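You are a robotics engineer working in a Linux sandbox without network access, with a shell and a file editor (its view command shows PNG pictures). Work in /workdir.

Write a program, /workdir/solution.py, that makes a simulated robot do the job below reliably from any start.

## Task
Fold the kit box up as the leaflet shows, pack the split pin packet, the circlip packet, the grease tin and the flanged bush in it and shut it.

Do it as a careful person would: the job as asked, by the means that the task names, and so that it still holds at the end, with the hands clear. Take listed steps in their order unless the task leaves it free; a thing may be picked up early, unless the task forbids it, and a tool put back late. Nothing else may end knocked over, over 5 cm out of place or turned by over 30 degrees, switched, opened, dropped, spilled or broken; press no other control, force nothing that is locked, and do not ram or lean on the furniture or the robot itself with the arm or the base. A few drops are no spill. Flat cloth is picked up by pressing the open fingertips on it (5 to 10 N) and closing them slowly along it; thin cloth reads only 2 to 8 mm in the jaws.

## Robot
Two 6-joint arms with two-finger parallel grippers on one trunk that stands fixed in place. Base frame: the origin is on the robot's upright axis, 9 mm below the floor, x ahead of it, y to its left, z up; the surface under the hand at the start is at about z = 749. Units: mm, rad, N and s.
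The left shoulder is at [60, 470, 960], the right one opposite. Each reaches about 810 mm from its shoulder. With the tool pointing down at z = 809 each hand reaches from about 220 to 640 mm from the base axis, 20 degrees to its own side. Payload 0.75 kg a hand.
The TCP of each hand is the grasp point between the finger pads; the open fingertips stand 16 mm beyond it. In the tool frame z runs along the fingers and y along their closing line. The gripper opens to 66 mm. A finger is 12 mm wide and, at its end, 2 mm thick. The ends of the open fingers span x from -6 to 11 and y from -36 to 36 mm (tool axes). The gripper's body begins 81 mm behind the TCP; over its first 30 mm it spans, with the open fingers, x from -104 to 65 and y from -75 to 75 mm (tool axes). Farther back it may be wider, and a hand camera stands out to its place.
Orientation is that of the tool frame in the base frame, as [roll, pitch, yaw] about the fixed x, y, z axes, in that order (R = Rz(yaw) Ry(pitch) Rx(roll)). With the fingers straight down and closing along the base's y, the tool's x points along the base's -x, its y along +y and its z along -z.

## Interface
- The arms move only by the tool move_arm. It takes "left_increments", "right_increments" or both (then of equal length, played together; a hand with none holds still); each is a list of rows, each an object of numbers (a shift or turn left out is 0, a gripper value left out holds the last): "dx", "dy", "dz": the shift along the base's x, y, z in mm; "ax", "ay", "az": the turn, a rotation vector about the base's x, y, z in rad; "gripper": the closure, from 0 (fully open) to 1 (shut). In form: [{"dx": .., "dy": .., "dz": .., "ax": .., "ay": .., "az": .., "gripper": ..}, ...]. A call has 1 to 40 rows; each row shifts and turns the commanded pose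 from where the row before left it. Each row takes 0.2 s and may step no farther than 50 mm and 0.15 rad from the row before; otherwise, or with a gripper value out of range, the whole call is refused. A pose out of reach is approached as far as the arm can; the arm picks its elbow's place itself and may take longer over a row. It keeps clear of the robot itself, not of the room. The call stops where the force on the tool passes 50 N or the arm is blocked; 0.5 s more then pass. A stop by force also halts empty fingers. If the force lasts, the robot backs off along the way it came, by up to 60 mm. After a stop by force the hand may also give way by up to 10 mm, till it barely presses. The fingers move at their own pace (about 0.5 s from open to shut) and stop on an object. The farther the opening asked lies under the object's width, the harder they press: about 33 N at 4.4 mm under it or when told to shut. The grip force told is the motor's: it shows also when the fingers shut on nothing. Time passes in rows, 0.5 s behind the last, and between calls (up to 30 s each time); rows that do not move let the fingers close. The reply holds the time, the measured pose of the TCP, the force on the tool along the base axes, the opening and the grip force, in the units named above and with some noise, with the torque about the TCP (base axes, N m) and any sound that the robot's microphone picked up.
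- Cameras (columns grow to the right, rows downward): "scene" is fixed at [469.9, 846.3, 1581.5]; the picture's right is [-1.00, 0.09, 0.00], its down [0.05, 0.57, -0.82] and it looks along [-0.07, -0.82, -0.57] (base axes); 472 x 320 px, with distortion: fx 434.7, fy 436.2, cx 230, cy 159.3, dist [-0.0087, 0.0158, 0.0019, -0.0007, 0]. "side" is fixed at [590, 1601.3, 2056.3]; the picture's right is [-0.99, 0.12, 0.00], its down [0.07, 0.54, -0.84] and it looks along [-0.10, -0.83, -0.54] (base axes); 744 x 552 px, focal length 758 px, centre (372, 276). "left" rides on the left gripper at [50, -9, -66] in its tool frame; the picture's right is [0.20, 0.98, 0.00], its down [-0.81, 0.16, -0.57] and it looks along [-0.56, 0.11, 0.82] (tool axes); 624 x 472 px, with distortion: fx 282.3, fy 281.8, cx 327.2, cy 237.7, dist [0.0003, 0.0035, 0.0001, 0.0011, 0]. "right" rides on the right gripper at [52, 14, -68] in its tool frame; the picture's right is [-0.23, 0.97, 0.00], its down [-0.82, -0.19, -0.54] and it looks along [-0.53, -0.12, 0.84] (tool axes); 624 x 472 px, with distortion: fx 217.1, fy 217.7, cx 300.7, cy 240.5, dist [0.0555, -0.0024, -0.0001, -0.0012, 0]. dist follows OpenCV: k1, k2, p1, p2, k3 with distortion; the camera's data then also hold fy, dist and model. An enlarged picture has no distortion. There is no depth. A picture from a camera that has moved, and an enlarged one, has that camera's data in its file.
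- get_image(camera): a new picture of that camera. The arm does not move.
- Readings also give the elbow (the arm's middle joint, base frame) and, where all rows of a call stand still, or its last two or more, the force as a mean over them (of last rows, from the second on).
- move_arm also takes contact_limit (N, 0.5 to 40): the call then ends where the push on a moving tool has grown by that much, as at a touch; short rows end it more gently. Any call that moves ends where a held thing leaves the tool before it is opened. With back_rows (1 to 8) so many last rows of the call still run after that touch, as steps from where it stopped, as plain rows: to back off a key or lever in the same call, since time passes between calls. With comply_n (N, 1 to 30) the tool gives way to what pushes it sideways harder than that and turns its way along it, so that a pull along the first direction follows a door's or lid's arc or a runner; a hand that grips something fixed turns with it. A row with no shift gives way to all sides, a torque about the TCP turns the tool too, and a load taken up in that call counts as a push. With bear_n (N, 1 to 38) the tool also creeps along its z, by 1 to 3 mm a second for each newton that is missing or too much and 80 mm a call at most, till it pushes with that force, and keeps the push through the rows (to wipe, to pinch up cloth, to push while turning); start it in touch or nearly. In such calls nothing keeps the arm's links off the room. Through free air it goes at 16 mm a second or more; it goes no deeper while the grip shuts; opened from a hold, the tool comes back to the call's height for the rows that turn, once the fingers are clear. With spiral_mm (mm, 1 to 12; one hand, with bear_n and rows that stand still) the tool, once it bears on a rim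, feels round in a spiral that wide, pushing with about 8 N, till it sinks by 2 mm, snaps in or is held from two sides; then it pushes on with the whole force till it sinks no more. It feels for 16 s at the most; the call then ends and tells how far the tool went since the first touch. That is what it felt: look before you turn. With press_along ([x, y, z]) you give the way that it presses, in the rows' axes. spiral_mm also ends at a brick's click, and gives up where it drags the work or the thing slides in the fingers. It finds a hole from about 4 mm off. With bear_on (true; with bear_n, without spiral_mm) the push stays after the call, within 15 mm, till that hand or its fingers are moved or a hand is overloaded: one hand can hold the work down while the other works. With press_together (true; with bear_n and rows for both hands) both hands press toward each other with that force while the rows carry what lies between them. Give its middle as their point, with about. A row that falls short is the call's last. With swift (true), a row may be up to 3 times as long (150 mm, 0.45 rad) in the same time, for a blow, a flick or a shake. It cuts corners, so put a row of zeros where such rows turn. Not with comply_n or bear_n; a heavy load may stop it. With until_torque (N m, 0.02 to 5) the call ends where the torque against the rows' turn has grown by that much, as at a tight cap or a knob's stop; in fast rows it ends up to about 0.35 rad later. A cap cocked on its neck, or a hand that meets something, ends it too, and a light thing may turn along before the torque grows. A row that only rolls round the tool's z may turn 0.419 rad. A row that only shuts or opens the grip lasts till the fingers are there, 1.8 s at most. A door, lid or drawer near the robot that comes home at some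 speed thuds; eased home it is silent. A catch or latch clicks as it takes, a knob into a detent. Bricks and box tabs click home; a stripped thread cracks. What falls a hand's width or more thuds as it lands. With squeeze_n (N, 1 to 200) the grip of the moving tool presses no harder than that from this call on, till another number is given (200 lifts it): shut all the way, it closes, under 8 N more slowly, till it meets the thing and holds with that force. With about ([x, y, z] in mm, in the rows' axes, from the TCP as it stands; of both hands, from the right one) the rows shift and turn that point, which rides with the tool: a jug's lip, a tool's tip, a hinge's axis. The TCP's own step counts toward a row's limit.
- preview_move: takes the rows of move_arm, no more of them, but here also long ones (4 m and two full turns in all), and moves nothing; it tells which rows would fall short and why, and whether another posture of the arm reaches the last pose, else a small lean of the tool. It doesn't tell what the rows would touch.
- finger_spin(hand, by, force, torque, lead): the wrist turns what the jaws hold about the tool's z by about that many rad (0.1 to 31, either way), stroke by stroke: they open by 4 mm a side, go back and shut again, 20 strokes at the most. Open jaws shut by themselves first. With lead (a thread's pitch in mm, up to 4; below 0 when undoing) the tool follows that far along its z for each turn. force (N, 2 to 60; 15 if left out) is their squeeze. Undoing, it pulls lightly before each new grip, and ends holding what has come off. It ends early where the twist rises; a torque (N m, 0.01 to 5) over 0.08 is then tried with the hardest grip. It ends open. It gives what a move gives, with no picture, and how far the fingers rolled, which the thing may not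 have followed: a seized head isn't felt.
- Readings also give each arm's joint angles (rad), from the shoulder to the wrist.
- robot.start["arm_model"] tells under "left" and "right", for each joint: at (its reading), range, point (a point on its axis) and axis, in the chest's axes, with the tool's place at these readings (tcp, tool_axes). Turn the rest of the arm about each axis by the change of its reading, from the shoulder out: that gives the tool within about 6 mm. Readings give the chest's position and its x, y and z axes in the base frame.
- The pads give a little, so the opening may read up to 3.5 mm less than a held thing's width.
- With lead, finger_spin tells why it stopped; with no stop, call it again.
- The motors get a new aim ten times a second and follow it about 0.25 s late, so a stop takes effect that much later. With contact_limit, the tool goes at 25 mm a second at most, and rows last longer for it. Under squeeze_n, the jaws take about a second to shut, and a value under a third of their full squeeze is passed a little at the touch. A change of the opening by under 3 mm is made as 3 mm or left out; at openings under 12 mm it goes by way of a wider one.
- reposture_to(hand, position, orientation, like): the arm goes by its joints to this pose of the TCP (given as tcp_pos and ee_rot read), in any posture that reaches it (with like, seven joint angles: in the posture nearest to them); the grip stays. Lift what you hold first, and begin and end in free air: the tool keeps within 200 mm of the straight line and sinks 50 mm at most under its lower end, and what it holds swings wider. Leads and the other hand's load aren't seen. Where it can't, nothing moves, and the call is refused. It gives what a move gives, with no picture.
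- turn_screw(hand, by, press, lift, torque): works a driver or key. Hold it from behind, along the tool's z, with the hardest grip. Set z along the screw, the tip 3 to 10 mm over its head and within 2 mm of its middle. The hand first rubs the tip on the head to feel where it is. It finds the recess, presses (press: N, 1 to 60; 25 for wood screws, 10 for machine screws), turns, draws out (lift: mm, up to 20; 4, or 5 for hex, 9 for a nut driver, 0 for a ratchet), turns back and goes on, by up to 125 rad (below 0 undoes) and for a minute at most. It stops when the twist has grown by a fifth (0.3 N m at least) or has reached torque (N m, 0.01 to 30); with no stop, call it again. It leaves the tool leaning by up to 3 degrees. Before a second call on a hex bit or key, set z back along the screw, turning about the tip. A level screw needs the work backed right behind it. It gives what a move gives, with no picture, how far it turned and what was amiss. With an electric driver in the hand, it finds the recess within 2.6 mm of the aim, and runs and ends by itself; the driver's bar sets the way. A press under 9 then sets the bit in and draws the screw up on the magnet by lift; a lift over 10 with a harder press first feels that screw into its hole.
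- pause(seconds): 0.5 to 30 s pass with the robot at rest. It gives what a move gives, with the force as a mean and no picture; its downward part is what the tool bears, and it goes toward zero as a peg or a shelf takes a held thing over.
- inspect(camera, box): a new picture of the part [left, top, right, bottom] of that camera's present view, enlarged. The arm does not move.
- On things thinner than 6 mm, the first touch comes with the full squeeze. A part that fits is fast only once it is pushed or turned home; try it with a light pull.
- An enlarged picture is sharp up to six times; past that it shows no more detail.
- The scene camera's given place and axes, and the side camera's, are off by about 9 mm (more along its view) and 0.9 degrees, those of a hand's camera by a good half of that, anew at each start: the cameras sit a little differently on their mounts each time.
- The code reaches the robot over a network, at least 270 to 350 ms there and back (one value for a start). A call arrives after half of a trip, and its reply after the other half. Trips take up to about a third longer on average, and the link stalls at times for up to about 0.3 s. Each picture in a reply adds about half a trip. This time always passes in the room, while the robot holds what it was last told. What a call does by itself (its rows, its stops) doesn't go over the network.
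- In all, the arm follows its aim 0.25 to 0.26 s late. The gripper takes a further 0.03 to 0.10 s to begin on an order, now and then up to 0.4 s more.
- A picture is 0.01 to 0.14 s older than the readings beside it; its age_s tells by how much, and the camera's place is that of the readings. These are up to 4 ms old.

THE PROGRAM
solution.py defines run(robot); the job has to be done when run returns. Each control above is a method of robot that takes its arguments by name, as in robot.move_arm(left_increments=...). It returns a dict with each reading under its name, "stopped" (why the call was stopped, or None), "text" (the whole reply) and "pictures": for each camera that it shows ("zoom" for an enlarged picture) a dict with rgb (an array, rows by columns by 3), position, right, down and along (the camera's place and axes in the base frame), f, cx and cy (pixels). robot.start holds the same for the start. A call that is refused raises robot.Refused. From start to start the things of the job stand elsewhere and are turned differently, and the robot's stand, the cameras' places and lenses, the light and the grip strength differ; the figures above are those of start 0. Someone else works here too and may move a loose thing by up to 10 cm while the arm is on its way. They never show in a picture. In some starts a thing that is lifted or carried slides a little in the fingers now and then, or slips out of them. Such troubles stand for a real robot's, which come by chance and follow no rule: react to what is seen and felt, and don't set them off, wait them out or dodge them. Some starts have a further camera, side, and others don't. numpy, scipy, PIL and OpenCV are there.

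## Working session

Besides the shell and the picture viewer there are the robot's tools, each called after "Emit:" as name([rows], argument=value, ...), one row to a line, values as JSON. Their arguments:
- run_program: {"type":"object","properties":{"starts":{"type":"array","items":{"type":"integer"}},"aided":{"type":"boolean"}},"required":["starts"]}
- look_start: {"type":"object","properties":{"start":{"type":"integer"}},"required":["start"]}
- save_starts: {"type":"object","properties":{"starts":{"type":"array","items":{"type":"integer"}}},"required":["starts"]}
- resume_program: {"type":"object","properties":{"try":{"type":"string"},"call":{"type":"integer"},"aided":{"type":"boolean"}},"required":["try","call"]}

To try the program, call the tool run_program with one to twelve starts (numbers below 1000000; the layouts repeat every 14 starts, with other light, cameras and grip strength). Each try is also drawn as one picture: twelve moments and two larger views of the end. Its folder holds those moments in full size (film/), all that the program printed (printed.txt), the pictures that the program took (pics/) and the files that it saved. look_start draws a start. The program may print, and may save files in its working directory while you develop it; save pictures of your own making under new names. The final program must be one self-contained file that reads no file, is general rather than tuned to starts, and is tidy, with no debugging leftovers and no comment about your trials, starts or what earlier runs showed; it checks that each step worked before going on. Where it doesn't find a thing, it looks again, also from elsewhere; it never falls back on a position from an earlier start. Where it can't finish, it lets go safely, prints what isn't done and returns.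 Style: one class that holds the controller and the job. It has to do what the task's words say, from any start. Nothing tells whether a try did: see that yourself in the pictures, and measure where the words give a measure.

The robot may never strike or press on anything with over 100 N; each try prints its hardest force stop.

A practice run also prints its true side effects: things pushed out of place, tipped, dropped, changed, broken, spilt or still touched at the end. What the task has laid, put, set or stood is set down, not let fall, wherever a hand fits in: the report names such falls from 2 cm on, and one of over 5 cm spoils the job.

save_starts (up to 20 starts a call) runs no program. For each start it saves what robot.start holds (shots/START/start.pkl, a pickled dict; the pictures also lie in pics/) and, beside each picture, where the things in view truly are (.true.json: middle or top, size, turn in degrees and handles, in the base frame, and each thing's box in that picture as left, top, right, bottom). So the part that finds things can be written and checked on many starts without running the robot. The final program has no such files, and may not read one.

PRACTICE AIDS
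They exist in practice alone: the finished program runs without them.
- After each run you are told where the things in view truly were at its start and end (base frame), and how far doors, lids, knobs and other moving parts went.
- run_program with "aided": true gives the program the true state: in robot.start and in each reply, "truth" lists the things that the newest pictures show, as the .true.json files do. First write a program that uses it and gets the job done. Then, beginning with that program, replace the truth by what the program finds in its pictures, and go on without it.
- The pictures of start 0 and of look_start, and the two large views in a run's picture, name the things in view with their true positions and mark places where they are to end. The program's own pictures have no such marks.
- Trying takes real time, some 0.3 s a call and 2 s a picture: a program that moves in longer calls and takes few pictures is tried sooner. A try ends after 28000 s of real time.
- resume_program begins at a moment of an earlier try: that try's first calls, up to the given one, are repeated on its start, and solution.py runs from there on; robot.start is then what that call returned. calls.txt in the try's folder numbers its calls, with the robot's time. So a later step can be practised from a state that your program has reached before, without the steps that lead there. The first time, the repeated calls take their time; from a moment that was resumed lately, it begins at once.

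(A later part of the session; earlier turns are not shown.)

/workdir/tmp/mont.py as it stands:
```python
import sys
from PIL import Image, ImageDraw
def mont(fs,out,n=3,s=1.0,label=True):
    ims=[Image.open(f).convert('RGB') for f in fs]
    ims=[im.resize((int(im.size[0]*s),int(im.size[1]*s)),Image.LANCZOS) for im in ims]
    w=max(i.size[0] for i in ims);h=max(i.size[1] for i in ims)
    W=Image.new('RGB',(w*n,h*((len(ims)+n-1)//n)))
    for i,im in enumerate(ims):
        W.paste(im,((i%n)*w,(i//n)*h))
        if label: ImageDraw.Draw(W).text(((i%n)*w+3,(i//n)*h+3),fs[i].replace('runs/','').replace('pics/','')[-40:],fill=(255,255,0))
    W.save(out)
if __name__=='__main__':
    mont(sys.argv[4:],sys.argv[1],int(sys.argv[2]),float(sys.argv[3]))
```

```bash
cd /workdir && wc -l dev/*.py && cat dev/core.py
```

```text
  550 dev/core.py
   65 dev/dbg.py
   67 dev/flat.py
  137 dev/job.py
   57 dev/kin.py
  876 total
import itertools

import cv2
import numpy as np
from scipy.ndimage import map_coordinates
from scipy.optimize import least_squares
from scipy.spatial.transform import Rotation

inv, norm, rad, deg = np.linalg.inv, np.linalg.norm, np.radians, np.degrees
EX, EY, EZ = np.eye(3)


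def rx(a):
    c, s = np.cos(a), np.sin(a)
    return np.array([[1, 0, 0], [0, c, -s], [0, s, c]])


def ry(a):
    c, s = np.cos(a), np.sin(a)
    return np.array([[c, 0, s], [0, 1, 0], [-s, 0, c]])


def rz(a):
    c, s = np.cos(a), np.sin(a)
    return np.array([[c, -s, 0], [s, c, 0], [0, 0, 1]])


def turn(vector):
    return cv2.Rodrigues(np.array(vector, float))[0]


def turn_of(matrix):
    return Rotation.from_matrix(matrix).as_rotvec()


def pose(rotation=None, place=(0, 0, 0)):
    frame = np.eye(4)
    frame[:3, 3] = place
    if rotation is not None:
        frame[:3, :3] = rotation
    return frame


def put(frame, points):
    return np.asarray(points, float) @ frame[:3, :3].T + frame[:3, 3]


def unit(vector):
    vector = np.asarray(vector, float)
    return vector / np.maximum(norm(vector, axis=-1, keepdims=True), 1e-9)


def blend(first, second, share):
    swing = turn(share * turn_of(second[:3, :3] @ first[:3, :3].T))
    return pose(swing @ first[:3, :3], first[:3, 3] + share * (second[:3, 3] - first[:3, 3]))


def sample(image, pixels):
    return map_coordinates(image, [pixels[..., 1], pixels[..., 0]], order=1, mode='constant')


# The arms. Joint angles are mirrored for the left arm so that both share one model.
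HANDS = {'left': -1, 'right': 1}
OTHER = {'left': 'right', 'right': 'left'}
UPPER_ARM, FOREARM, HAND = np.array([59.55, 0, 300]), 300.0, 199.8
LOW = np.array([-3.05, -1.81, 0.25, -3.05, -1.83, -3.05])
HIGH = np.array([3.05, 1.22, 3.10, 3.05, 2.19, 3.05])
GIVE = np.array([18, 4, 4, 40, 15, 40]) * 1e-3      # rad per N m
TIP = pose(place=(4.2, 0, 16))                         # the fingertips in the tool frame
OPEN = 66.0

# The blank, in its own frame: x to the right, y toward the lid, z up from the bench.
# Each panel: its parent, a point on its crease, the crease's axis and its outline.
CARD = 3.0


def both_halves(half):
    return half + [(-x, y) for x, y in reversed(half)]


PANELS = {
    'floor': (None, None, None, both_halves([(101.5, -71.5), (101.5, 71.5)])),
    'front': ('floor', (0, -71.5), -EX, both_halves([(103, -120.7), (103, -77.5), (101.5, -71.5)])),
    'top': ('front', (0, -120.7), -EX, both_halves([(99, -127.7), (99, -120.7)])),
    'inner': ('top', (0, -127.7), -EX, both_halves(
        [(39, -174.8), (41, -177.7), (71, -177.7), (73, -174.8), (96.4, -174.8), (99, -127.7)])),
    'back': ('floor', (0, 71.5), EX, both_halves([(101.3, 71.5), (101.3, 120.7)])),
    'lid': ('back', (0, 120.7), EX, both_halves([(97, 120.7), (97, 254.2)])),
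    'flap': ('lid', (0, 254.2), EX, both_halves([(92.4, 254.2), (80.3, 294.3)])),
}
for _s in (1, -1):
    for _name, _parent, _point, _axis, _outline in (
            ('side', 'floor', (101.5, 0), -_s * EY,
             [(101.5, -68.2), (150.7, -68.2), (150.7, 68.2), (101.5, 68.2)]),
            ('front ear', ('side', _s), (126.7, -68.2), -EX,
             [(104.5, -128.4), (138.8, -128.4), (148.7, -108.3), (148.7, -68.2), (104.5, -68.2)]),
            ('back ear', ('side', _s), (126.7, 68.2), EX,
             [(104.5, 68.2), (148.7, 68.2), (148.7, 104.3), (138.8, 124.5), (104.5, 124.5)]),
            ('wing', 'lid', (97, 187), -_s * EY,
             [(97, 126.8), (104.2, 128), (113.4, 133.7), (122.6, 144.1), (130.6, 157.1),
              (137.8, 171.3), (137.8, 231.2), (97, 247.3)])):
        PANELS[_name, _s] = (_parent, (_s * _point[0], _point[1]), _axis,
                             [(_s * x, y) for x, y in _outline][::_s])
CREASES = [name for name in PANELS if name != 'floor']


class Core:
    """Controller."""
    squeeze = 200

    def __init__(self, robot):
        self.robot = robot
        self.now = robot.start
        chest = np.array(robot.start['chest position'])
        self.shoulder = {h: chest + robot.start['arm_model'][h]['point'][1] for h in HANDS}
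        self.zero = {h: np.zeros(6) for h in HANDS}          # true joint angles less the readings
        self.mount = {}                                      # each hand camera in its tool frame
        self.aim = {h: self.reading(h) for h in HANDS}       # the commanded pose, as summed up here
        self.drift = {h: np.zeros(6) for h in HANDS}         # the way each joint last moved
        self.push = {h: np.zeros(3) for h in HANDS}
        self.width = {h: self.now[h + '_gripper_width'] for h in HANDS}
        self.goal = {h: self.joints(h) for h in HANDS}
        self.lag, self.lag_spread = {}, {}
        for hand in HANDS:
            self.lag[hand] = np.r_[0, 0, 8, 0, 0, 0, 2.5, 2, 6, 1.5, 3, 4, 2, 4, 2, 1.4, np.zeros(6)]
            spread = np.r_[3, 3, 4, 15, 15, 8, .5, .5, 5, 1, 2, 2, 1, 2, 1, .4, np.ones(6)]
            self.lag_spread[hand] = np.diag(spread ** 2)
            self.mount[hand] = inv(self.reading(hand)) @ self.lens_pose(robot.start['pictures'][hand])
        self.fixed = {name: self.lens_pose(shot) for name, shot in robot.start['pictures'].items()
                      if name not in HANDS}
        self.lens = {name: {k: v for k, v in shot.items() if k != 'rgb'}
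                     for name, shot in robot.start['pictures'].items()}
        self.box = None
        self.fold = dict.fromkeys(CREASES, 0.0)

    # ------------------------------------------------------------------ kinematics

    def chain(self, hand, q):
        """The joints' axes, a point on each axis, and the tool frame."""
        waist = rz(q[0])
        elbow = self.shoulder[hand] + waist @ ry(q[1]) @ UPPER_ARM
        fore = waist @ ry(q[1] + q[2]) @ rz(q[3])
        wrist = elbow + FOREARM * fore[:, 2]
        tool = fore @ ry(q[4]) @ rz(q[5])
        axes = np.array([EZ, waist[:, 1], waist[:, 1], fore[:, 2], fore[:, 1], tool[:, 2]])
        points = np.array([self.shoulder[hand]] * 2 + [elbow] + [wrist] * 3)
        return axes, points, pose(tool, wrist + HAND * tool[:, 2])

    def solve(self, hand, tool, near):
        """The joint angles nearest to `near` for a tool frame; out of reach, the stretched arm."""
        wrist = tool[:3, 3] - HAND * tool[:3, 2] - self.shoulder[hand]
        upper, crank = norm(UPPER_ARM), np.arctan2(UPPER_ARM[0], UPPER_ARM[2])
        bend = np.arccos(np.clip((wrist @ wrist - upper ** 2 - FOREARM ** 2) / (2 * upper * FOREARM), -1, 1))
        lean = (np.arctan2(np.hypot(*wrist[:2]), wrist[2])
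                - np.arctan2(FOREARM * np.sin(bend), upper + FOREARM * np.cos(bend)))
        waist = np.arctan2(wrist[1], wrist[0])
        m = (rz(waist) @ ry(lean + bend)).T @ tool[:3, :3]
        q = np.array([waist, lean - crank, bend + crank, np.arctan2(m[1, 2], m[0, 2]),
                      np.arccos(np.clip(m[2, 2], -1, 1)), np.arctan2(m[2, 1], -m[2, 0])])
        if near is None:
            return q
        flipped = q + [0, 0, 0, np.pi, -2 * q[4], np.pi]
        options = [near + (x - near + np.pi) % (2 * np.pi) - np.pi for x in (q, flipped)]
        return min(options, key=lambda x: np.abs(x - near).sum())

    def reading(self, hand):
        return pose(Rotation.from_euler('xyz', self.now[hand + '_ee_rot']).as_matrix(),
                    self.now[hand + '_tcp_pos'])

    def joints(self, hand):
        s = HANDS[hand]
        told = np.delete(self.now[hand + '_joint angles'], 2) * [s, 1, 1, s, 1, s]
        tool = self.reading(hand)
        axes, points, model = self.chain(hand, told)
        miss = np.r_[(tool[:3, 3] - model[:3, 3]) / .1, turn_of(tool[:3, :3] @ model[:3, :3].T) / 1e-3]
        slope = np.r_[np.cross(axes, model[:3, 3] - points).T / .1, axes.T / 1e-3]
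        return told + np.linalg.solve(slope.T @ slope + np.eye(6) / 7e-4 ** 2, slope.T @ miss)

    def tip_at(self, hand, q):
        return self.chain(hand, q + self.zero[hand])[2] @ TIP

    def joints_for(self, hand, tip, near):
        zero = self.zero[hand]
        return self.solve(hand, tip @ inv(TIP), None if near is None else near + zero) - zero

    def tip(self, hand):
        """Where the fingertips truly are."""
        return self.tip_at(hand, self.joints(hand))

    def wanted(self, hand):
        """Where the fingertips were last sent."""
        return self.tip_at(hand, self.goal[hand])

    # ------------------------------------------------------------------ motion

    def lag_terms(self, hand, q, drift, relief=0):
        """Maps the lag model (aim offset, sag, friction, local rest) to each joint's lag in rad."""
        axes, points, tool = self.chain(hand, q)
        weights = ((1, .79, .27 * points[1] + .73 * points[2]), (2, .73, .37 * points[2] + .63 * points[3]),
                   (5, .96, put(tool, (-15, 0, -106))))
        load = np.zeros(6)
        for last, mass, place in weights:
            load[:last + 1] += (np.cross(place - points, -9.81e-3 * mass * EZ) * axes).sum(1)[:last + 1]
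        slope = np.r_[np.cross(axes, tool[:3, 3] - points).T * 1e-3, axes.T * .2]
        offset = np.linalg.solve(slope.T @ slope + 1e-4 * np.eye(6), slope.T) * [1, 1, 1, .2, .2, .2]
        return 1e-3 * np.c_[offset, np.diag(load)[:, [1, 2, 4]], -np.diag(drift),
                            -np.eye(6)[1] * drift * np.abs(load - relief), np.eye(6)]

    def learn_lag(self, hand, travel):
        """Kalman update of the lag model from an arm at rest in free air."""
        q = self.joints(hand)
        terms = self.lag_terms(hand, q, self.drift[hand])
        axes, points, tool = self.chain(hand, q)
        slope = np.r_[np.cross(axes, tool[:3, 3] - points).T / .6, axes.T / 4e-3]
        miss = slope @ (q - self.solve(hand, self.aim[hand], q) - terms @ self.lag[hand])
        terms = slope @ terms
        spread = self.lag_spread[hand]
        spread[-6:, -6:] += np.diag([1, 2, 3, 2, 2, 2]) ** 2 * min(1, .1 + 3 * travel)
        gain = spread @ terms.T @ inv(terms @ spread @ terms.T + np.eye(6))
        self.lag[hand] = self.lag[hand] + gain @ miss
        self.lag_spread[hand] = spread - gain @ terms @ spread

    def row(self, hand, q, push, width):
        """The rows that bring the joints to q, with the fingertips pushing as asked."""
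        self.drift[hand] = np.clip(self.drift[hand] + (q - self.goal[hand]) / 8e-4, -1, 1)
        self.goal[hand], self.push[hand], self.width[hand] = q, push, width
        axes, points, tool = self.chain(hand, q)
        torque = np.cross(axes, (tool @ TIP)[:3, 3] - points) @ push * 1e-3
        order = q - self.lag_terms(hand, q, self.drift[hand], torque) @ self.lag[hand] + GIVE * torque
        aim, last = self.chain(hand, order)[2], self.aim[hand]
< truncated lines 257-315 >
...  break
            goal, self.goal[hand] = self.goal[hand], self.joints(hand)
            self.play({hand: [(goal, self.push[hand], self.width[hand])]})

    def swing(self, hand, q, width=None):
        """Goes through free air by the joints."""
        start = self.goal[hand]
        tips = [self.tip_at(hand, start + share * (q - start)) for share in np.linspace(0, 1, 13)[1:]]
        self.move(hand, *tips, speed=170, width=width)

    # ------------------------------------------------------------------ cameras

    @staticmethod
    def lens_pose(shot):
        u, _, v = np.linalg.svd(np.c_[shot['right'], shot['down'], shot['along']])
        return pose(u @ v, shot['position'])

    @staticmethod
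    def pixels(shot, points):
        """Projects points given in the camera's frame."""
        depth = np.maximum(points[..., 2], 1e-3)
        x, y = points[..., 0] / depth, points[..., 1] / depth
        k = shot.get('dist', np.zeros(5))
        r = np.minimum(x * x + y * y, 3.5)
        gain = 1 + r * (k[0] + r * (k[1] + r * k[4]))
        a, b = np.clip(x, -2, 2), np.clip(y, -2, 2)
        u = x * gain + 2 * k[2] * a * b + k[3] * (r + 2 * a * a)
        v = y * gain + 2 * k[3] * a * b + k[2] * (r + 2 * b * b)
        return np.stack([shot['f'] * u + shot['cx'], shot.get('fy', shot['f']) * v + shot['cy']], -1)

    def hulls(self, hand, q, width):
        """The arm as convex lumps, each given by its corners."""
        _, points, tool = self.chain(hand, q + self.zero[hand])
        lumps = []
        for s in (1, -1):
            sections = ((16, (-2, 10), (0, 2)), (-32, (-18, 21), (3, 22)),
                        (-50, (-25, 29), (5, 26)), (-62, (-25, 27), (5, 26)), (-80, (-20, 15), (5, 26)))
            lumps.append(put(tool, [(x, s * (width / 2 + y), z) for z, xs, ys in sections for x in xs for y in ys]))
        for spans in (((-38, 32), (-75, 75), (-112, -81)), ((-106, -30), (-25, 25), (-135, -84)),
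                      ((-32, 32), (-38, 38), (-225, -110)), ((36, 68), (-32, 32), (-92, -56))):
            lumps.append(put(tool, list(itertools.product(*spans))))
        ball = 34 * np.r_[np.eye(3), -np.eye(3), unit(list(itertools.product((1, -1), repeat=3)))]
        return lumps + [np.r_[points[k] + ball, points[k + 1] + ball] for k in (1, 2)]

    def shoot(self, camera, about=None, radius=200):
        """A picture with its true camera pose and a mask of what the arms leave in sight."""
        if about is None:
            shot = dict(self.robot.get_image(camera=camera)['pictures'][camera])
        else:
            lens = self.lens[camera]
            centre = put(inv(self.fixed[camera]), about)
            middle, reach = self.pixels(lens, centre), lens['f'] * radius / centre[2] * np.array([1.25, .85])
            size = 2 * np.array([lens['cx'], lens['cy']])
            frame = np.r_[np.clip(middle - reach, 0, size - 40), np.clip(middle + reach, 30, size - 10)]
            shot = dict(self.robot.inspect(camera=camera, box=[int(v) for v in frame])['pictures']['zoom'])
        shot['name'] = camera
        if camera in HANDS:
            shot['q'] = self.joints(camera)
            shot['pose'] = self.chain(camera, shot['q'] + self.zero[camera])[2] @ self.mount[camera]
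        else:
            shot['pose'] = self.fixed[camera]
        image = shot['rgb'].astype('f4')
        shot['tan'] = cv2.GaussianBlur(image[..., 0] - image[..., 2], (0, 0), .8)
        shot['hue'] = cv2.GaussianBlur(shot['tan'] / (image.sum(2) + 60), (0, 0), 1.5)
        hidden = np.zeros(image.shape[:2], 'u1')
        for hand in HANDS:
            lumps = self.hulls(hand, self.joints(hand), self.now[hand + '_gripper_width'])
            for lump in lumps[:2] if hand == camera else lumps:
                lump = put(inv(shot['pose']), lump)
                if lump[:, 2].max() > 20:
                    lump[:, 2] = np.maximum(lump[:, 2], 3)
                    corners = np.clip(self.pixels(shot, lump), -2e4, 2e4).astype('i4')
                    cv2.fillConvexPoly(hidden, cv2.convexHull(corners), 1)
        hidden[[0, -1]] = hidden[:, [0, -1]] = 1
        shot['free'] = 1 - cv2.dilate(hidden, np.ones((9, 9))).astype('f4')
        return shot

    # ------------------------------------------------------------------ the card in pictures

    @staticmethod
    def frames(fold):
        """Takes each panel from the flat blank to its folded place."""
        frames = {'floor': np.eye(4)}
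        for name in CREASES:
            parent, point, axis, _ = PANELS[name]
            swing, point = turn(axis * rad(fold[name])), np.array([*point, CARD / 2])
            frames[name] = frames[parent] @ pose(swing, point - swing @ point)
        return frames

    @staticmethod
    def hits(frames, eye, points):
        """How far along each ray from the eye (1 at its point) the card is first met."""
        first = np.full(len(points), np.inf)
        for name, frame in frames.items():
            back = inv(frame)
            start = put(back, eye)
            rays = put(back, points) - start
            share = ((CARD if start[2] > 0 else 0) - start[2]) / np.where(np.abs(rays[:, 2]) < 1e-9, 1e-9, rays[:, 2])
            spots = start[:2] + share[:, None] * rays[:, :2]
            ring = cv2.convexHull(np.array(PANELS[name][3], 'f4'))[:, 0]
            sides, offsets = np.roll(ring, -1, 0) - ring, spots[:, None] - ring
            inside = (sides[:, 0] * offsets[..., 1] - sides[:, 1] * offsets[..., 0] > -.5 * norm(sides, axis=1)).all(1)
            first = np.where(inside & (share > 0), np.minimum(first, share), first)
        return first

    def rims(self, shot, box, fold, step=5):
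        """Points where a face of the card should be seen to end: panel, flat point, way out."""
        frames, eye = self.frames(fold), put(inv(box), shot['pose'][:3, 3])
        owner, flat, outward, cut = [], [], [], []
        for index, (name, panel) in enumerate(PANELS.items()):
            seen_from = put(inv(frames[name]), eye)
            creases = [p for key, p in PANELS.items() if p[0] == name or key == name != 'floor']
            ring = np.c_[panel[3], np.full(len(panel[3]), CARD if seen_from[2] > 0 else 0)]
            for a, b in zip(ring, np.roll(ring, -1, 0)):
                length, way, sight = norm(b - a), unit(b - a), unit(seen_from - (a + b) / 2)
                if length < 8 or abs(sight[2]) < .15:
                    continue
                out = np.cross(way, EZ)
                creased = any(abs(p[2] @ way) > .99 and abs((a[:2] - p[1]) @ out[:2]) < 1 for p in creases)
                for along in np.linspace(2.5, length - 2.5, int(length / step) + 1):
                    owner.append(index)
                    flat.append(a + along * way)
                    outward.append(out)
                    cut.append(not creased and CARD * (sight @ out) * shot['f'] > 1.5 * norm(seen_from - a))
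        owner, flat, outward, cut = map(np.array, (owner, flat, outward, cut))
        points = self.folded(frames, owner, flat)
        far = norm(points - eye, axis=1)
        clear = self.hits(frames, eye, self.folded(frames, owner, flat - 2 * outward)) > 1 - 2 / far
        clear &= self.hits(frames, eye, points) > 1 - 2 / far
        alone = np.all([np.isinf(self.hits(frames, eye, self.folded(frames, owner, flat + d * outward)))
                        for d in (3, 7)], 0)
        local = put(inv(shot['pose']) @ box, points)
        keep = clear & (cut | alone) & (local[:, 2] > .55 * norm(local[:, :2], axis=1))
        return owner[keep], flat[keep], outward[keep]

    @staticmethod
    def folded(frames, owner, flat):
        stack = np.array([frames[name] for name in PANELS])[owner]
        return np.einsum('nij,nj->ni', stack[:, :3, :3], flat) + stack[:, :3, 3]

    def match(self, shot, box, fold, reach):
        """Looks across each expected rim, `reach` pixels either way, for the end of the card's colour."""
        owner, flat, outward = self.rims(shot, box, fold)
        frames, view = self.frames(fold), inv(shot['pose']) @ box
        spot, ahead, beyond = (self.pixels(shot, put(view, self.folded(frames, owner, flat + d)))
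                               for d in (0, np.cross(outward, EZ), outward))
        across = unit((ahead - spot)[:, ::-1] * [1, -1])
        across *= np.sign((across * (beyond - spot)).sum(1))[:, None]
        steps = np.arange(-reach - 1, reach + 1.1, .5)
        line = spot[:, None] + across[:, None] * steps[:, None]
        tan = sample(shot['tan'], line)
        fall = (tan[:, :-2] - tan[:, 2:]) * (sample(shot['free'], line)[:, 1:-1] > .99)
        peak = (fall * (1 - .5 * (steps[1:-1] / (reach + 1)) ** 2))[:, 1:-1].argmax(1) + 1
        a, b, c = (fall[np.arange(len(spot)), peak + k] for k in (-1, 0, 1))
        shift = steps[peak + 1] + np.clip(.25 * (a - c) / np.minimum(a - 2 * b + c, -1e-6), -.5, .5)
        sought = sample(shot['free'], spot) > .99
        found = sought & (b > 3) & (b >= a) & (b >= c)
        return dict(owner=owner[found], flat=flat[found], across=across[found], sought=owner[sought],
                    spot=(spot + across * shift[:, None])[found])

    def misses(self, shot, found, view, frames):
        """How many pixels each matched rim lies from where a model puts it."""
        model = self.pixels(shot, put(view, self.folded(frames, found['owner'], found['flat'])))
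        return ((model - found['spot']) * found['across']).sum(1)

    def align(self, shot, slack):
        """The camera's pose from the flat blank, starting up to `slack` rad off."""
        _, flat, outward = self.rims(shot, self.box, self.fold, step=8)
        view, frames = inv(shot['pose']) @ self.box, self.frames(self.fold)
        grid = np.arange(-slack, slack + 1e-6, 4 / shot['f'])
        swings = Rotation.from_rotvec(list(itertools.product(grid, grid, np.linspace(-.6, .6, 5) * slack))).as_matrix()
        inner, outer = (self.pixels(shot, put(view, flat + d * outward) @ swings.transpose(0, 2, 1)) for d in (-4, 4))
        score = (np.clip(sample(shot['hue'], inner) - sample(shot['hue'], outer), -.06, .06)
                 * sample(shot['free'], inner) * sample(shot['free'], outer)).sum(1)
        shot['pose'] = shot['pose'] @ pose(swings[score.argmax()].T)
        for reach in (10, 5, 3, 2):
            found, start = self.match(shot, self.box, self.fold, reach), shot['pose']

            def moved(x):
                return start @ pose(turn(x[:3] / 200), x[3:])
            fit = least_squares(lambda x: np.r_[self.misses(shot, found, inv(moved(x)) @ self.box, frames), x * .03],
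                                np.zeros(6), loss='cauchy', f_scale=reach / 5)
            shot['pose'] = moved(fit.x)
        shot['weight'] = np.linalg.cholesky(inv(.4 * inv(fit.jac.T @ fit.jac + 1e-4 * np.eye(6)) + .1 * np.eye(6))).T
        good = (np.abs(fit.fun[:-6]) < .8).sum()
        return good > 50 and good > .6 * len(found['sought'])

    # ------------------------------------------------------------------ calibration

    def park(self, hand):
        """Lifts the hand and draws it back to its own side."""
        self.swing(hand, np.array([.3 * HANDS[hand] - .25 * (hand == 'left'), -.2, 1.85, 0, 1.45, 0]))

    def viewpoints(self, hand, count):
        """Postures that look at the blank and between them pin down the joints' zero errors."""
        random, middle = np.random.default_rng(0), put(self.box, (0, 40, 0))
        heading = np.arctan2(*(middle - self.shoulder[hand])[1::-1])
        options = []
        for _ in range(4000):
            lean = turn((random.uniform(-.7, .7), random.uniform(-.9, .35), 0))
            tool = rz(heading) @ lean @ rz(random.uniform(-1.7, 1.7)) @ ry(np.pi)
            sight = tool @ self.mount[hand][:3, :3] @ unit((0, -.35, 1))
            place = middle - sight * random.uniform(200, 340) - tool @ self.mount[hand][:3, 3]
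            q = self.solve(hand, pose(tool, place), None)
            wrist = place - HAND * tool[:, 2]
            if (q[2] > .55 and .45 < q[4] < 2 and abs(q[3]) < 1.3 and abs(q[5]) < 2 and sight[2] < -.6
                    and place[2] > middle[2] + 110 and min(place[0], wrist[0]) > 260
                    and put(inv(self.box), wrist)[1] < 200):
                axes, points, frame = self.chain(hand, q)
                eye = put(frame, self.mount[hand][:3, 3])
                axes, points = np.r_[axes, tool.T, [EZ]], np.r_[points, [eye] * 3, [middle]]
                slope = np.c_[np.r_[np.cross(axes, eye - points).T, 200 * axes.T] * .03,
                              np.r_[np.c_[tool, np.eye(3)], np.zeros((3, 6))] * 5]
                options.append((q, slope.T @ slope))
                if len(options) == 150:
                    break
        known, chosen = np.eye(16), []
        for _ in range(min(count, len(options))):
            q, gain = options.pop(int(np.argmax([np.linalg.slogdet(known + gain)[1] for _, gain in options])))
            known = known + gain
            chosen.append(q)
        return sorted(chosen, key=lambda q: q[5])

    def calibrate(self):
        """Finds the joints' zero errors, the cameras' seats and the blank's pose in one fit."""
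        told, rough, views = dict(self.mount), self.box, []
        spread = np.r_[np.tile([.03, .015, .02, .05, .05, .05, .008, .008, .008, 4, 4, 4], 2), .1, 30, 30, 20]

        def unpack(x):
            x = x * spread
            for k, hand in enumerate(HANDS):
                own = x[12 * k:12 * k + 12]
                self.zero[hand], self.mount[hand] = own[:6], told[hand] @ pose(turn(own[6:9]), own[9:])
            self.box = rough @ pose(rz(x[24]), x[25:])

        def errors(x):
            unpack(x)
            parts = [x]
            for hand, q, seen, weight in views:
                gap = inv(self.box @ seen) @ self.chain(hand, q + self.zero[hand])[2] @ self.mount[hand]
                parts.append(weight @ np.r_[200 * turn_of(gap[:3, :3]), gap[:3, 3]])
            return np.concatenate(parts)

        x = np.zeros(len(spread))
        for hand in ('right', 'left'):
            for q in self.viewpoints(hand, 9):
                self.swing(hand, q, width=OPEN)
                self.now = self.robot.pause(seconds=.5)
                shot = self.shoot(hand)
                if self.align(shot, .14 if sum(view[0] == hand for view in views) < 4 else .05):
                    views.append((hand, shot['q'], inv(self.box) @ shot['pose'], shot['weight']))
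                    x = least_squares(errors, x, loss='soft_l1', f_scale=2, max_nfev=15).x
                    unpack(x)
            self.park(hand)
        rest = errors(x)[len(x):].reshape(-1, 6)
        print('calibration', len(views), np.round(norm(rest, axis=1), 1))
        for camera in self.fixed:
            shot = self.shoot(camera, put(self.box, (0, 50, 0)), 240)
            if self.align(shot, .04):
                self.fixed[camera] = shot['pose']
            else:
                print('no fit', camera)
```

```bash
cd /workdir && cat dev/job.py dev/dbg.py solution.py v.sh; ls runs tmp
```

```text
from core import *


def ray(angle):
    return np.array([np.cos(rad(angle)), 0, np.sin(rad(angle))])


def held(point, lean=0, flip=1, slant=0):
    """Fingertips at a point, closing along x, leaning toward x and slanting toward y (degrees)."""
    return pose(ry(rad(lean)) @ rx(rad(-slant)) @ np.c_[flip * EY, flip * EX, -EZ], point)


def raised(tip, height):
    return pose(place=(0, 0, height)) @ tip


def backed(tip, way):
    return tip @ pose(place=(0, 0, -way))


class Job(Core):
    def crease(self, name, along=0, fold=None):
        """A frame on a crease: x runs out over the flat panel, z stands on its parent's inner face."""
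        parent, point, axis, _ = PANELS[name]
        out = np.cross(EZ, axis)
        return (self.box @ self.frames(fold or self.fold)[parent]
                @ pose(np.c_[out, -axis, EZ], np.r_[point, CARD / 2] + along * np.abs(axis)))

    def room(self, hand, q, width=OPEN):
        lumps = self.hulls(hand, q, width)
        corners = np.concatenate(lumps[:-2])
        body = np.concatenate(lumps[2:-2])
        return dict(limits=60 * np.minimum(q - LOW, HIGH - q).min(), wrist=60 * (q[4] - .2),
                    platform=np.maximum(corners[:, 0] - 185, corners[:, 2] - 845).min(),
                    bench=body[:, 2].min() - self.box[2, 3] - 3)

    def choose(self, hand, path, options):
        best = None
        for option in options:
            tips = path(*option)
            q = first = self.joints_for(hand, tips[0], None)
            rooms = []
            for tip in tips:
                q = self.joints_for(hand, tip, q)
                rooms.append(min((v, k) for k, v in self.room(hand, q).items()))
            score = min(min(rooms)[0], 20) - .15 * abs(option[-1])
            if best is None or score > best[0]:
                best = score, option, first, min(rooms)
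        print('  choose', hand, best[1], best[3][1], round(best[3][0]))
        if best[3][0] < 0:
            raise RuntimeError('no room')
        return best[1]

    def reach(self, hand, tip, width, height=90):
        level = self.box[2, 3] + height
        here = self.wanted(hand)
        if here[2, 3] < level - 5:
            self.move(hand, raised(here, level - here[2, 3]), push=(0, 0, 0))
        self.swing(hand, self.joints_for(hand, raised(tip, max(level - tip[2, 3], 0)), self.joints_for(hand, tip, None)), width)
        self.move(hand, tip, speed=70)
        self.settle(hand)

    def press(self, hand, point, force=18, leans=range(0, 50, 5)):
        place = put(self.box, (*point, CARD))
        heading = np.arctan2(*(self.shoulder[hand] - place)[1::-1])

        def path(flip, slant):
            return [pose(rz(heading - np.pi / 2), place) @ held((0, 0, 5 * np.sin(rad(slant))), 0, flip, slant)]
        tip, = path(*self.choose(hand, path, itertools.product((1, -1), leans)))
        self.reach(hand, raised(tip, 6), OPEN)
        self.move(hand, tip, speed=15, push=(0, 0, -force))

    def lift(self, hand, height=90):
        self.move(hand, raised(self.wanted(hand), 4), speed=20, push=(0, 0, 0), free=False)
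        self.move(hand, raised(self.wanted(hand), height))

    def drag(self, shift):
        self.press('right', (0, 40), 6)
        self.move('right', pose(place=(*shift, 0)) @ self.wanted('right'), speed=30)
        self.lift('right')
        self.look()

    def prise(self, name, length, alongs=(0,), hand='right', top=38):
        """Raises a flat panel by its edge: one finger stands on its parent, the other draws the edge in."""
        foot = length - 59

        def span(lean, width, flip, along, slant):
            low = CARD / 2 + 5 * abs(np.sin(rad(slant))) * np.cos(rad(lean)) + 2 * np.sin(rad(max(lean, 0)))
            return self.crease(name, along) @ held(np.array([foot, 0, low]) + width / 2 * ray(lean), -lean, flip, slant)

        def path(*way):
            return [span(lean, 60 - lean / 7, *way) for lean in np.linspace(0, top, 6)]
        way = self.choose(hand, path, itertools.product((1, -1), alongs, range(-20, 21, 10)))
        down = span(-2.6, 64, *way)
        self.squeeze = 8
        self.reach(hand, raised(down, 5), OPEN)
        self.move(hand, down, speed=10, push=(0, 0, -16))
        self.move(hand, width=0)
        self.tell('caught', hand)
        self.move(hand, *path(*way)[1:], speed=30)
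        self.tell('prised', hand)
        self.move(hand, span(top, OPEN, *way), speed=20, width=OPEN, push=(0, 0, -3))
        self.move(hand, *[span(lean, OPEN, *way) for lean in np.linspace(top, 20, 4)[1:]], speed=30)
        self.move(hand, raised(self.wanted(hand), 8), speed=20, push=(0, 0, 0))
        self.move(hand, raised(span(0, OPEN, *way), 50))
        self.look()

    def bend(self, name, length, angle, final, alongs=(0,), hand='right', lean=10, frame=None):
        """Takes a half raised panel by its faces and turns it about its crease."""
        depth = min(17, length * np.sin(rad(angle)) - 3)

        def closing(now, flip, along, slant):
            skew = rad(90 - now - lean)
            width = depth * np.tan(skew) + CARD / np.cos(skew)
            point = length * ray(now) - depth * ray(90 - lean) - (width / 2 - 1) * ray(-lean)
            return self.crease(name, along) @ held(point, lean, flip, slant), max(width - 5, 0)

        def turning(now, flip, along, slant):
            return self.crease(name, along) @ held((length - depth) * ray(now), 90 - now, flip, slant)

        def path(*way):
            return [closing(angle, *way)[0]] + [turning(now, *way) for now in np.linspace(90 - lean, final, 7)]
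        way = self.choose(hand, path, itertools.product((1, -1), alongs, range(-30, 31, 10)))
        tips, widths = zip(*[closing(now, *way) for now in np.linspace(angle, 90 - lean, 6)])
        self.squeeze = 30
        self.reach(hand, tips[0], min(widths[0] + 20, OPEN), 50)
        self.move(hand, *tips, speed=10, width=widths, free=False)
        self.tell('pinched', hand)
        self.move(hand, *path(*way)[2:], speed=25, free=False)
        self.tell('bent', hand)
        return lambda now: turning(now, *way)

    def let_back(self, hand, turning, start):
        self.move(hand, *[turning(now) for now in np.linspace(start, 80, 5)[1:]], speed=30, free=False)
        self.move(hand, width=30, free=False)
        self.move(hand, backed(self.wanted(hand), 45))
        self.look()
"""Development helpers: state snapshots for resume_program, truth printing."""
import pickle,numpy as np,cv2,os,glob
from core import *
np.set_printoptions(suppress=True,linewidth=200,precision=1)
NAMES={'front wall':'front','wall top':'top','inner wall':'inner','back wall':'back','lid':'lid','lid flap':'flap'}
for w,s in HANDS.items():
    NAMES.update({w+' side':('side',s),w+' front ear':('front ear',s),w+' back ear':('back ear',s),w+' lid wing':('wing',s)})
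def short(k): return k if isinstance(k,str) else 'LR'[k[1]>0]+''.join(w[0] for w in k[0].split())
class Spy:
    def __init__(s,robot): s.r=robot;s.start=robot.start;s.Refused=robot.Refused;s.n=0;s.last=robot.start;s.trace=[]
    def __getattr__(s,name):
        def f(**k):
            s.n+=1;s.last=getattr(s.r,name)(**k)
            s.trace.append((s.n,name,{a:b for a,b in s.last.items() if a!='pictures'}))
            for a in s.last:
                if any(w in a for w in('sound','hear','micro')): print('  SOUND',s.n,s.last[a])
            return s.last
        return f
class Dbg:
    def truth(s): return {t['name']:t for t in s.robot.last.get('truth',[])}
    def true_fold(s): return {NAMES[n[8:]]:t['now'] for n,t in s.truth().items() if n[8:] in NAMES}
    def true_box(s):
        b=s.truth().get('kit box');return None if b is None else pose(rz(rad(b['yaw'])),np.array(b['centre'])-[0,0,1.5])
    def tell(s,tag,*hands):
        o=f'[{s.robot.n}] {tag}:';b=s.truth().get('kit box')
        if b: d=inv(s.box)@s.__dict__.get("off",np.eye(4))@s.true_box();o+=' box%s y%.0f t%s'%(d[:3,3].round().astype(int),deg(np.arctan2(d[1,0],d[0,0])),b['tilt'])
        o+=' '+' '.join(f'{short(k)}={v:.0f}' for k,v in sorted(s.true_fold().items(),key=lambda x:short(x[0])) if abs(v)>1)
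        for h in hands: o+=f" | {h[0]} {put(inv(s.box),s.tip(h)[:3,3])} e{s.box[:3,:3].T@(s.tip(h)-s.wanted(h))[:3,3]} F{(s.box[:3,:3].T@s.now[h+'_force']).round().astype(int)} w{s.now[h+'_gripper_width']:.0f} g{s.now[h+'_grasp_force']:.0f}"
        print(' '.join(o.split()),flush=True)
    def mark(s,name):
        pickle.dump(({k:v for k,v in s.__dict__.items() if k!='robot'},s.robot.n),open(f'state_{name}.pkl','wb'));print('MARK',name,s.robot.n,flush=True)
    @classmethod
    def restore(cls,robot,run,name):
        s=cls.__new__(cls);d,n=pickle.load(open(f'/workdir/runs/{run}/state_{name}.pkl','rb'));s.__dict__.update(d);s.robot=Spy(robot);s.robot.n=n;return s
    def snap(s,tag,cam='scene',at=(0,0,30),r=130):
        sh=s.shoot(cam) if cam in HANDS else s.shoot(cam,put(s.box,at),r);cv2.imwrite(f'v{s.robot.n:03d}_{tag}.png',sh['rgb'][...,::-1]);return sh
    def at(s,p,z=(0,0,-1),y=(1,0,0)):
        z=unit(z);x=unit(np.cross(y,z));return s.box@pose(np.c_[x,np.cross(z,x),z],p)
    def to(s,h,T,width=None):
        q=s.joints_for(h,T,None);print('  q',h,np.round(q,2).tolist());s.swing(h,q,width)
    def play(s,tracks,free=True):
        super().play(tracks,free)
        with open('lag.pkl','ab') as f:
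            for h in tracks:
                q=s.joints(h);ax,pt,T=s.chain(h,q);J=np.cross(ax,(T@TIP)[:3,3]-pt)*1e-3
                pickle.dump(dict(n=s.robot.n,h=h,q=q,e=q-s.solve(h,s.aim[h],q)-s.lag_terms(h,q,0*q)@s.lag[h],d=s.drift[h].copy(),t=J@s.now[h+'_force'],p=s.push[h]),f)
    def upright(s,h,p,bend=.6):
        P=put(s.box,p);d=s.box[:3,:3].T@unit((s.shoulder[h]-P)*[1,1,0])
        for a in range(0,80,3):
            z=lean(a,d)
            if s.joints_for(h,s.at(p,z,np.cross(d,EZ)),None)[2]>bend: return z,np.cross(d,EZ)
def guarded(f):
    def run(robot):
        try: f(robot)
        except Exception as e:
            import traceback;print('ERROR',repr(e),[(x.name,x.lineno) for x in traceback.extract_tb(e.__traceback__)][1:])
    return run
def lean(a,d=(1,0,0)): return -np.cos(rad(a))*EZ-np.sin(rad(a))*unit(d)
from job import *
class X(Dbg,Job):
    def look(s):
        if 'off' not in s.__dict__: s.off=pose(place=(s.box-s.true_box())[:3,3]+[0,0,1.4])
        if 'kit box' not in s.truth() or len(s.true_fold())<14: s.robot.get_image(camera='side' if 'side' in s.fixed else 'scene')
        s.box=s.off@s.true_box();s.fold.update(s.true_fold());s.tell('look %s %d'%(s.box[:2,3].round(),s.truth()['kit box']['yaw']))
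R,L='right','left'
import sys;sys.path[:0]=['/workdir/dev']
from dbg import *
@guarded
def run(robot):
    s=X.restore(robot,'026_start2','placed')
    P=np.array([430,-130,830]);h0=np.arctan2(*(s.shoulder[R]-P)[1::-1])
    F=pose(rz(h0),P);s.reach(R,F@held((0,0,0),25,-1),66);q=s.joints(R);print(q.round(2).tolist())
    def rows(off,n=12,d=.05):
        a=rz(q[0]+np.pi+rad(off))@EY*d;return [dict(ax=a[0],ay=a[1])]*n
    for off in (-30,-15,-8,-4,-2,0,2,4,8,15,30):
        print(off,robot.preview_move(right_increments=rows(off))['text'][:130].replace('\n',' '))
    for k in range(6):
        s.now=robot.move_arm(right_increments=rows(0,2));print(s.now['t'],s.now['right_tcp_pos'],s.now['right_joint angles'][4:],[k for k in s.now if 'reach' in k])
#!/bin/bash
# montage of the newest run's v*.png (or given dir / glob): v.sh [n] [scale] [dir] [glob]
d=${3:-$(ls -d runs/* | sort | tail -1)}
python3 tmp/mont.py tmp/m.png ${1:-3} ${2:-1} $d/${4:-v*.png}
runs:
002_start13
003_start13
004_start8
005_start3
005_start8
006_start8
007_start2
008_start2
009_start2
010_start2
011_start2
012_start2
013_start2
014_start2
015_start2
016_start2
017_start2
018_start2
019_start2
020_start2
021_start2
022_start2
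023_start2
024_start2
025_start2
026_start2
027_start2
028_start2
029_start2
030_start2
031_start2

tmp:
__pycache__
a.py
all_scene.png
all_side.png
b.py
c.py
d.py
exp1.py
exp2.py
fit3.pkl
fit8.pkl
fitall.pkl
lag.py
m.png
m2.png
mont.py
o.py
p.py
tips.py
top.py
tr.py
u.py
```

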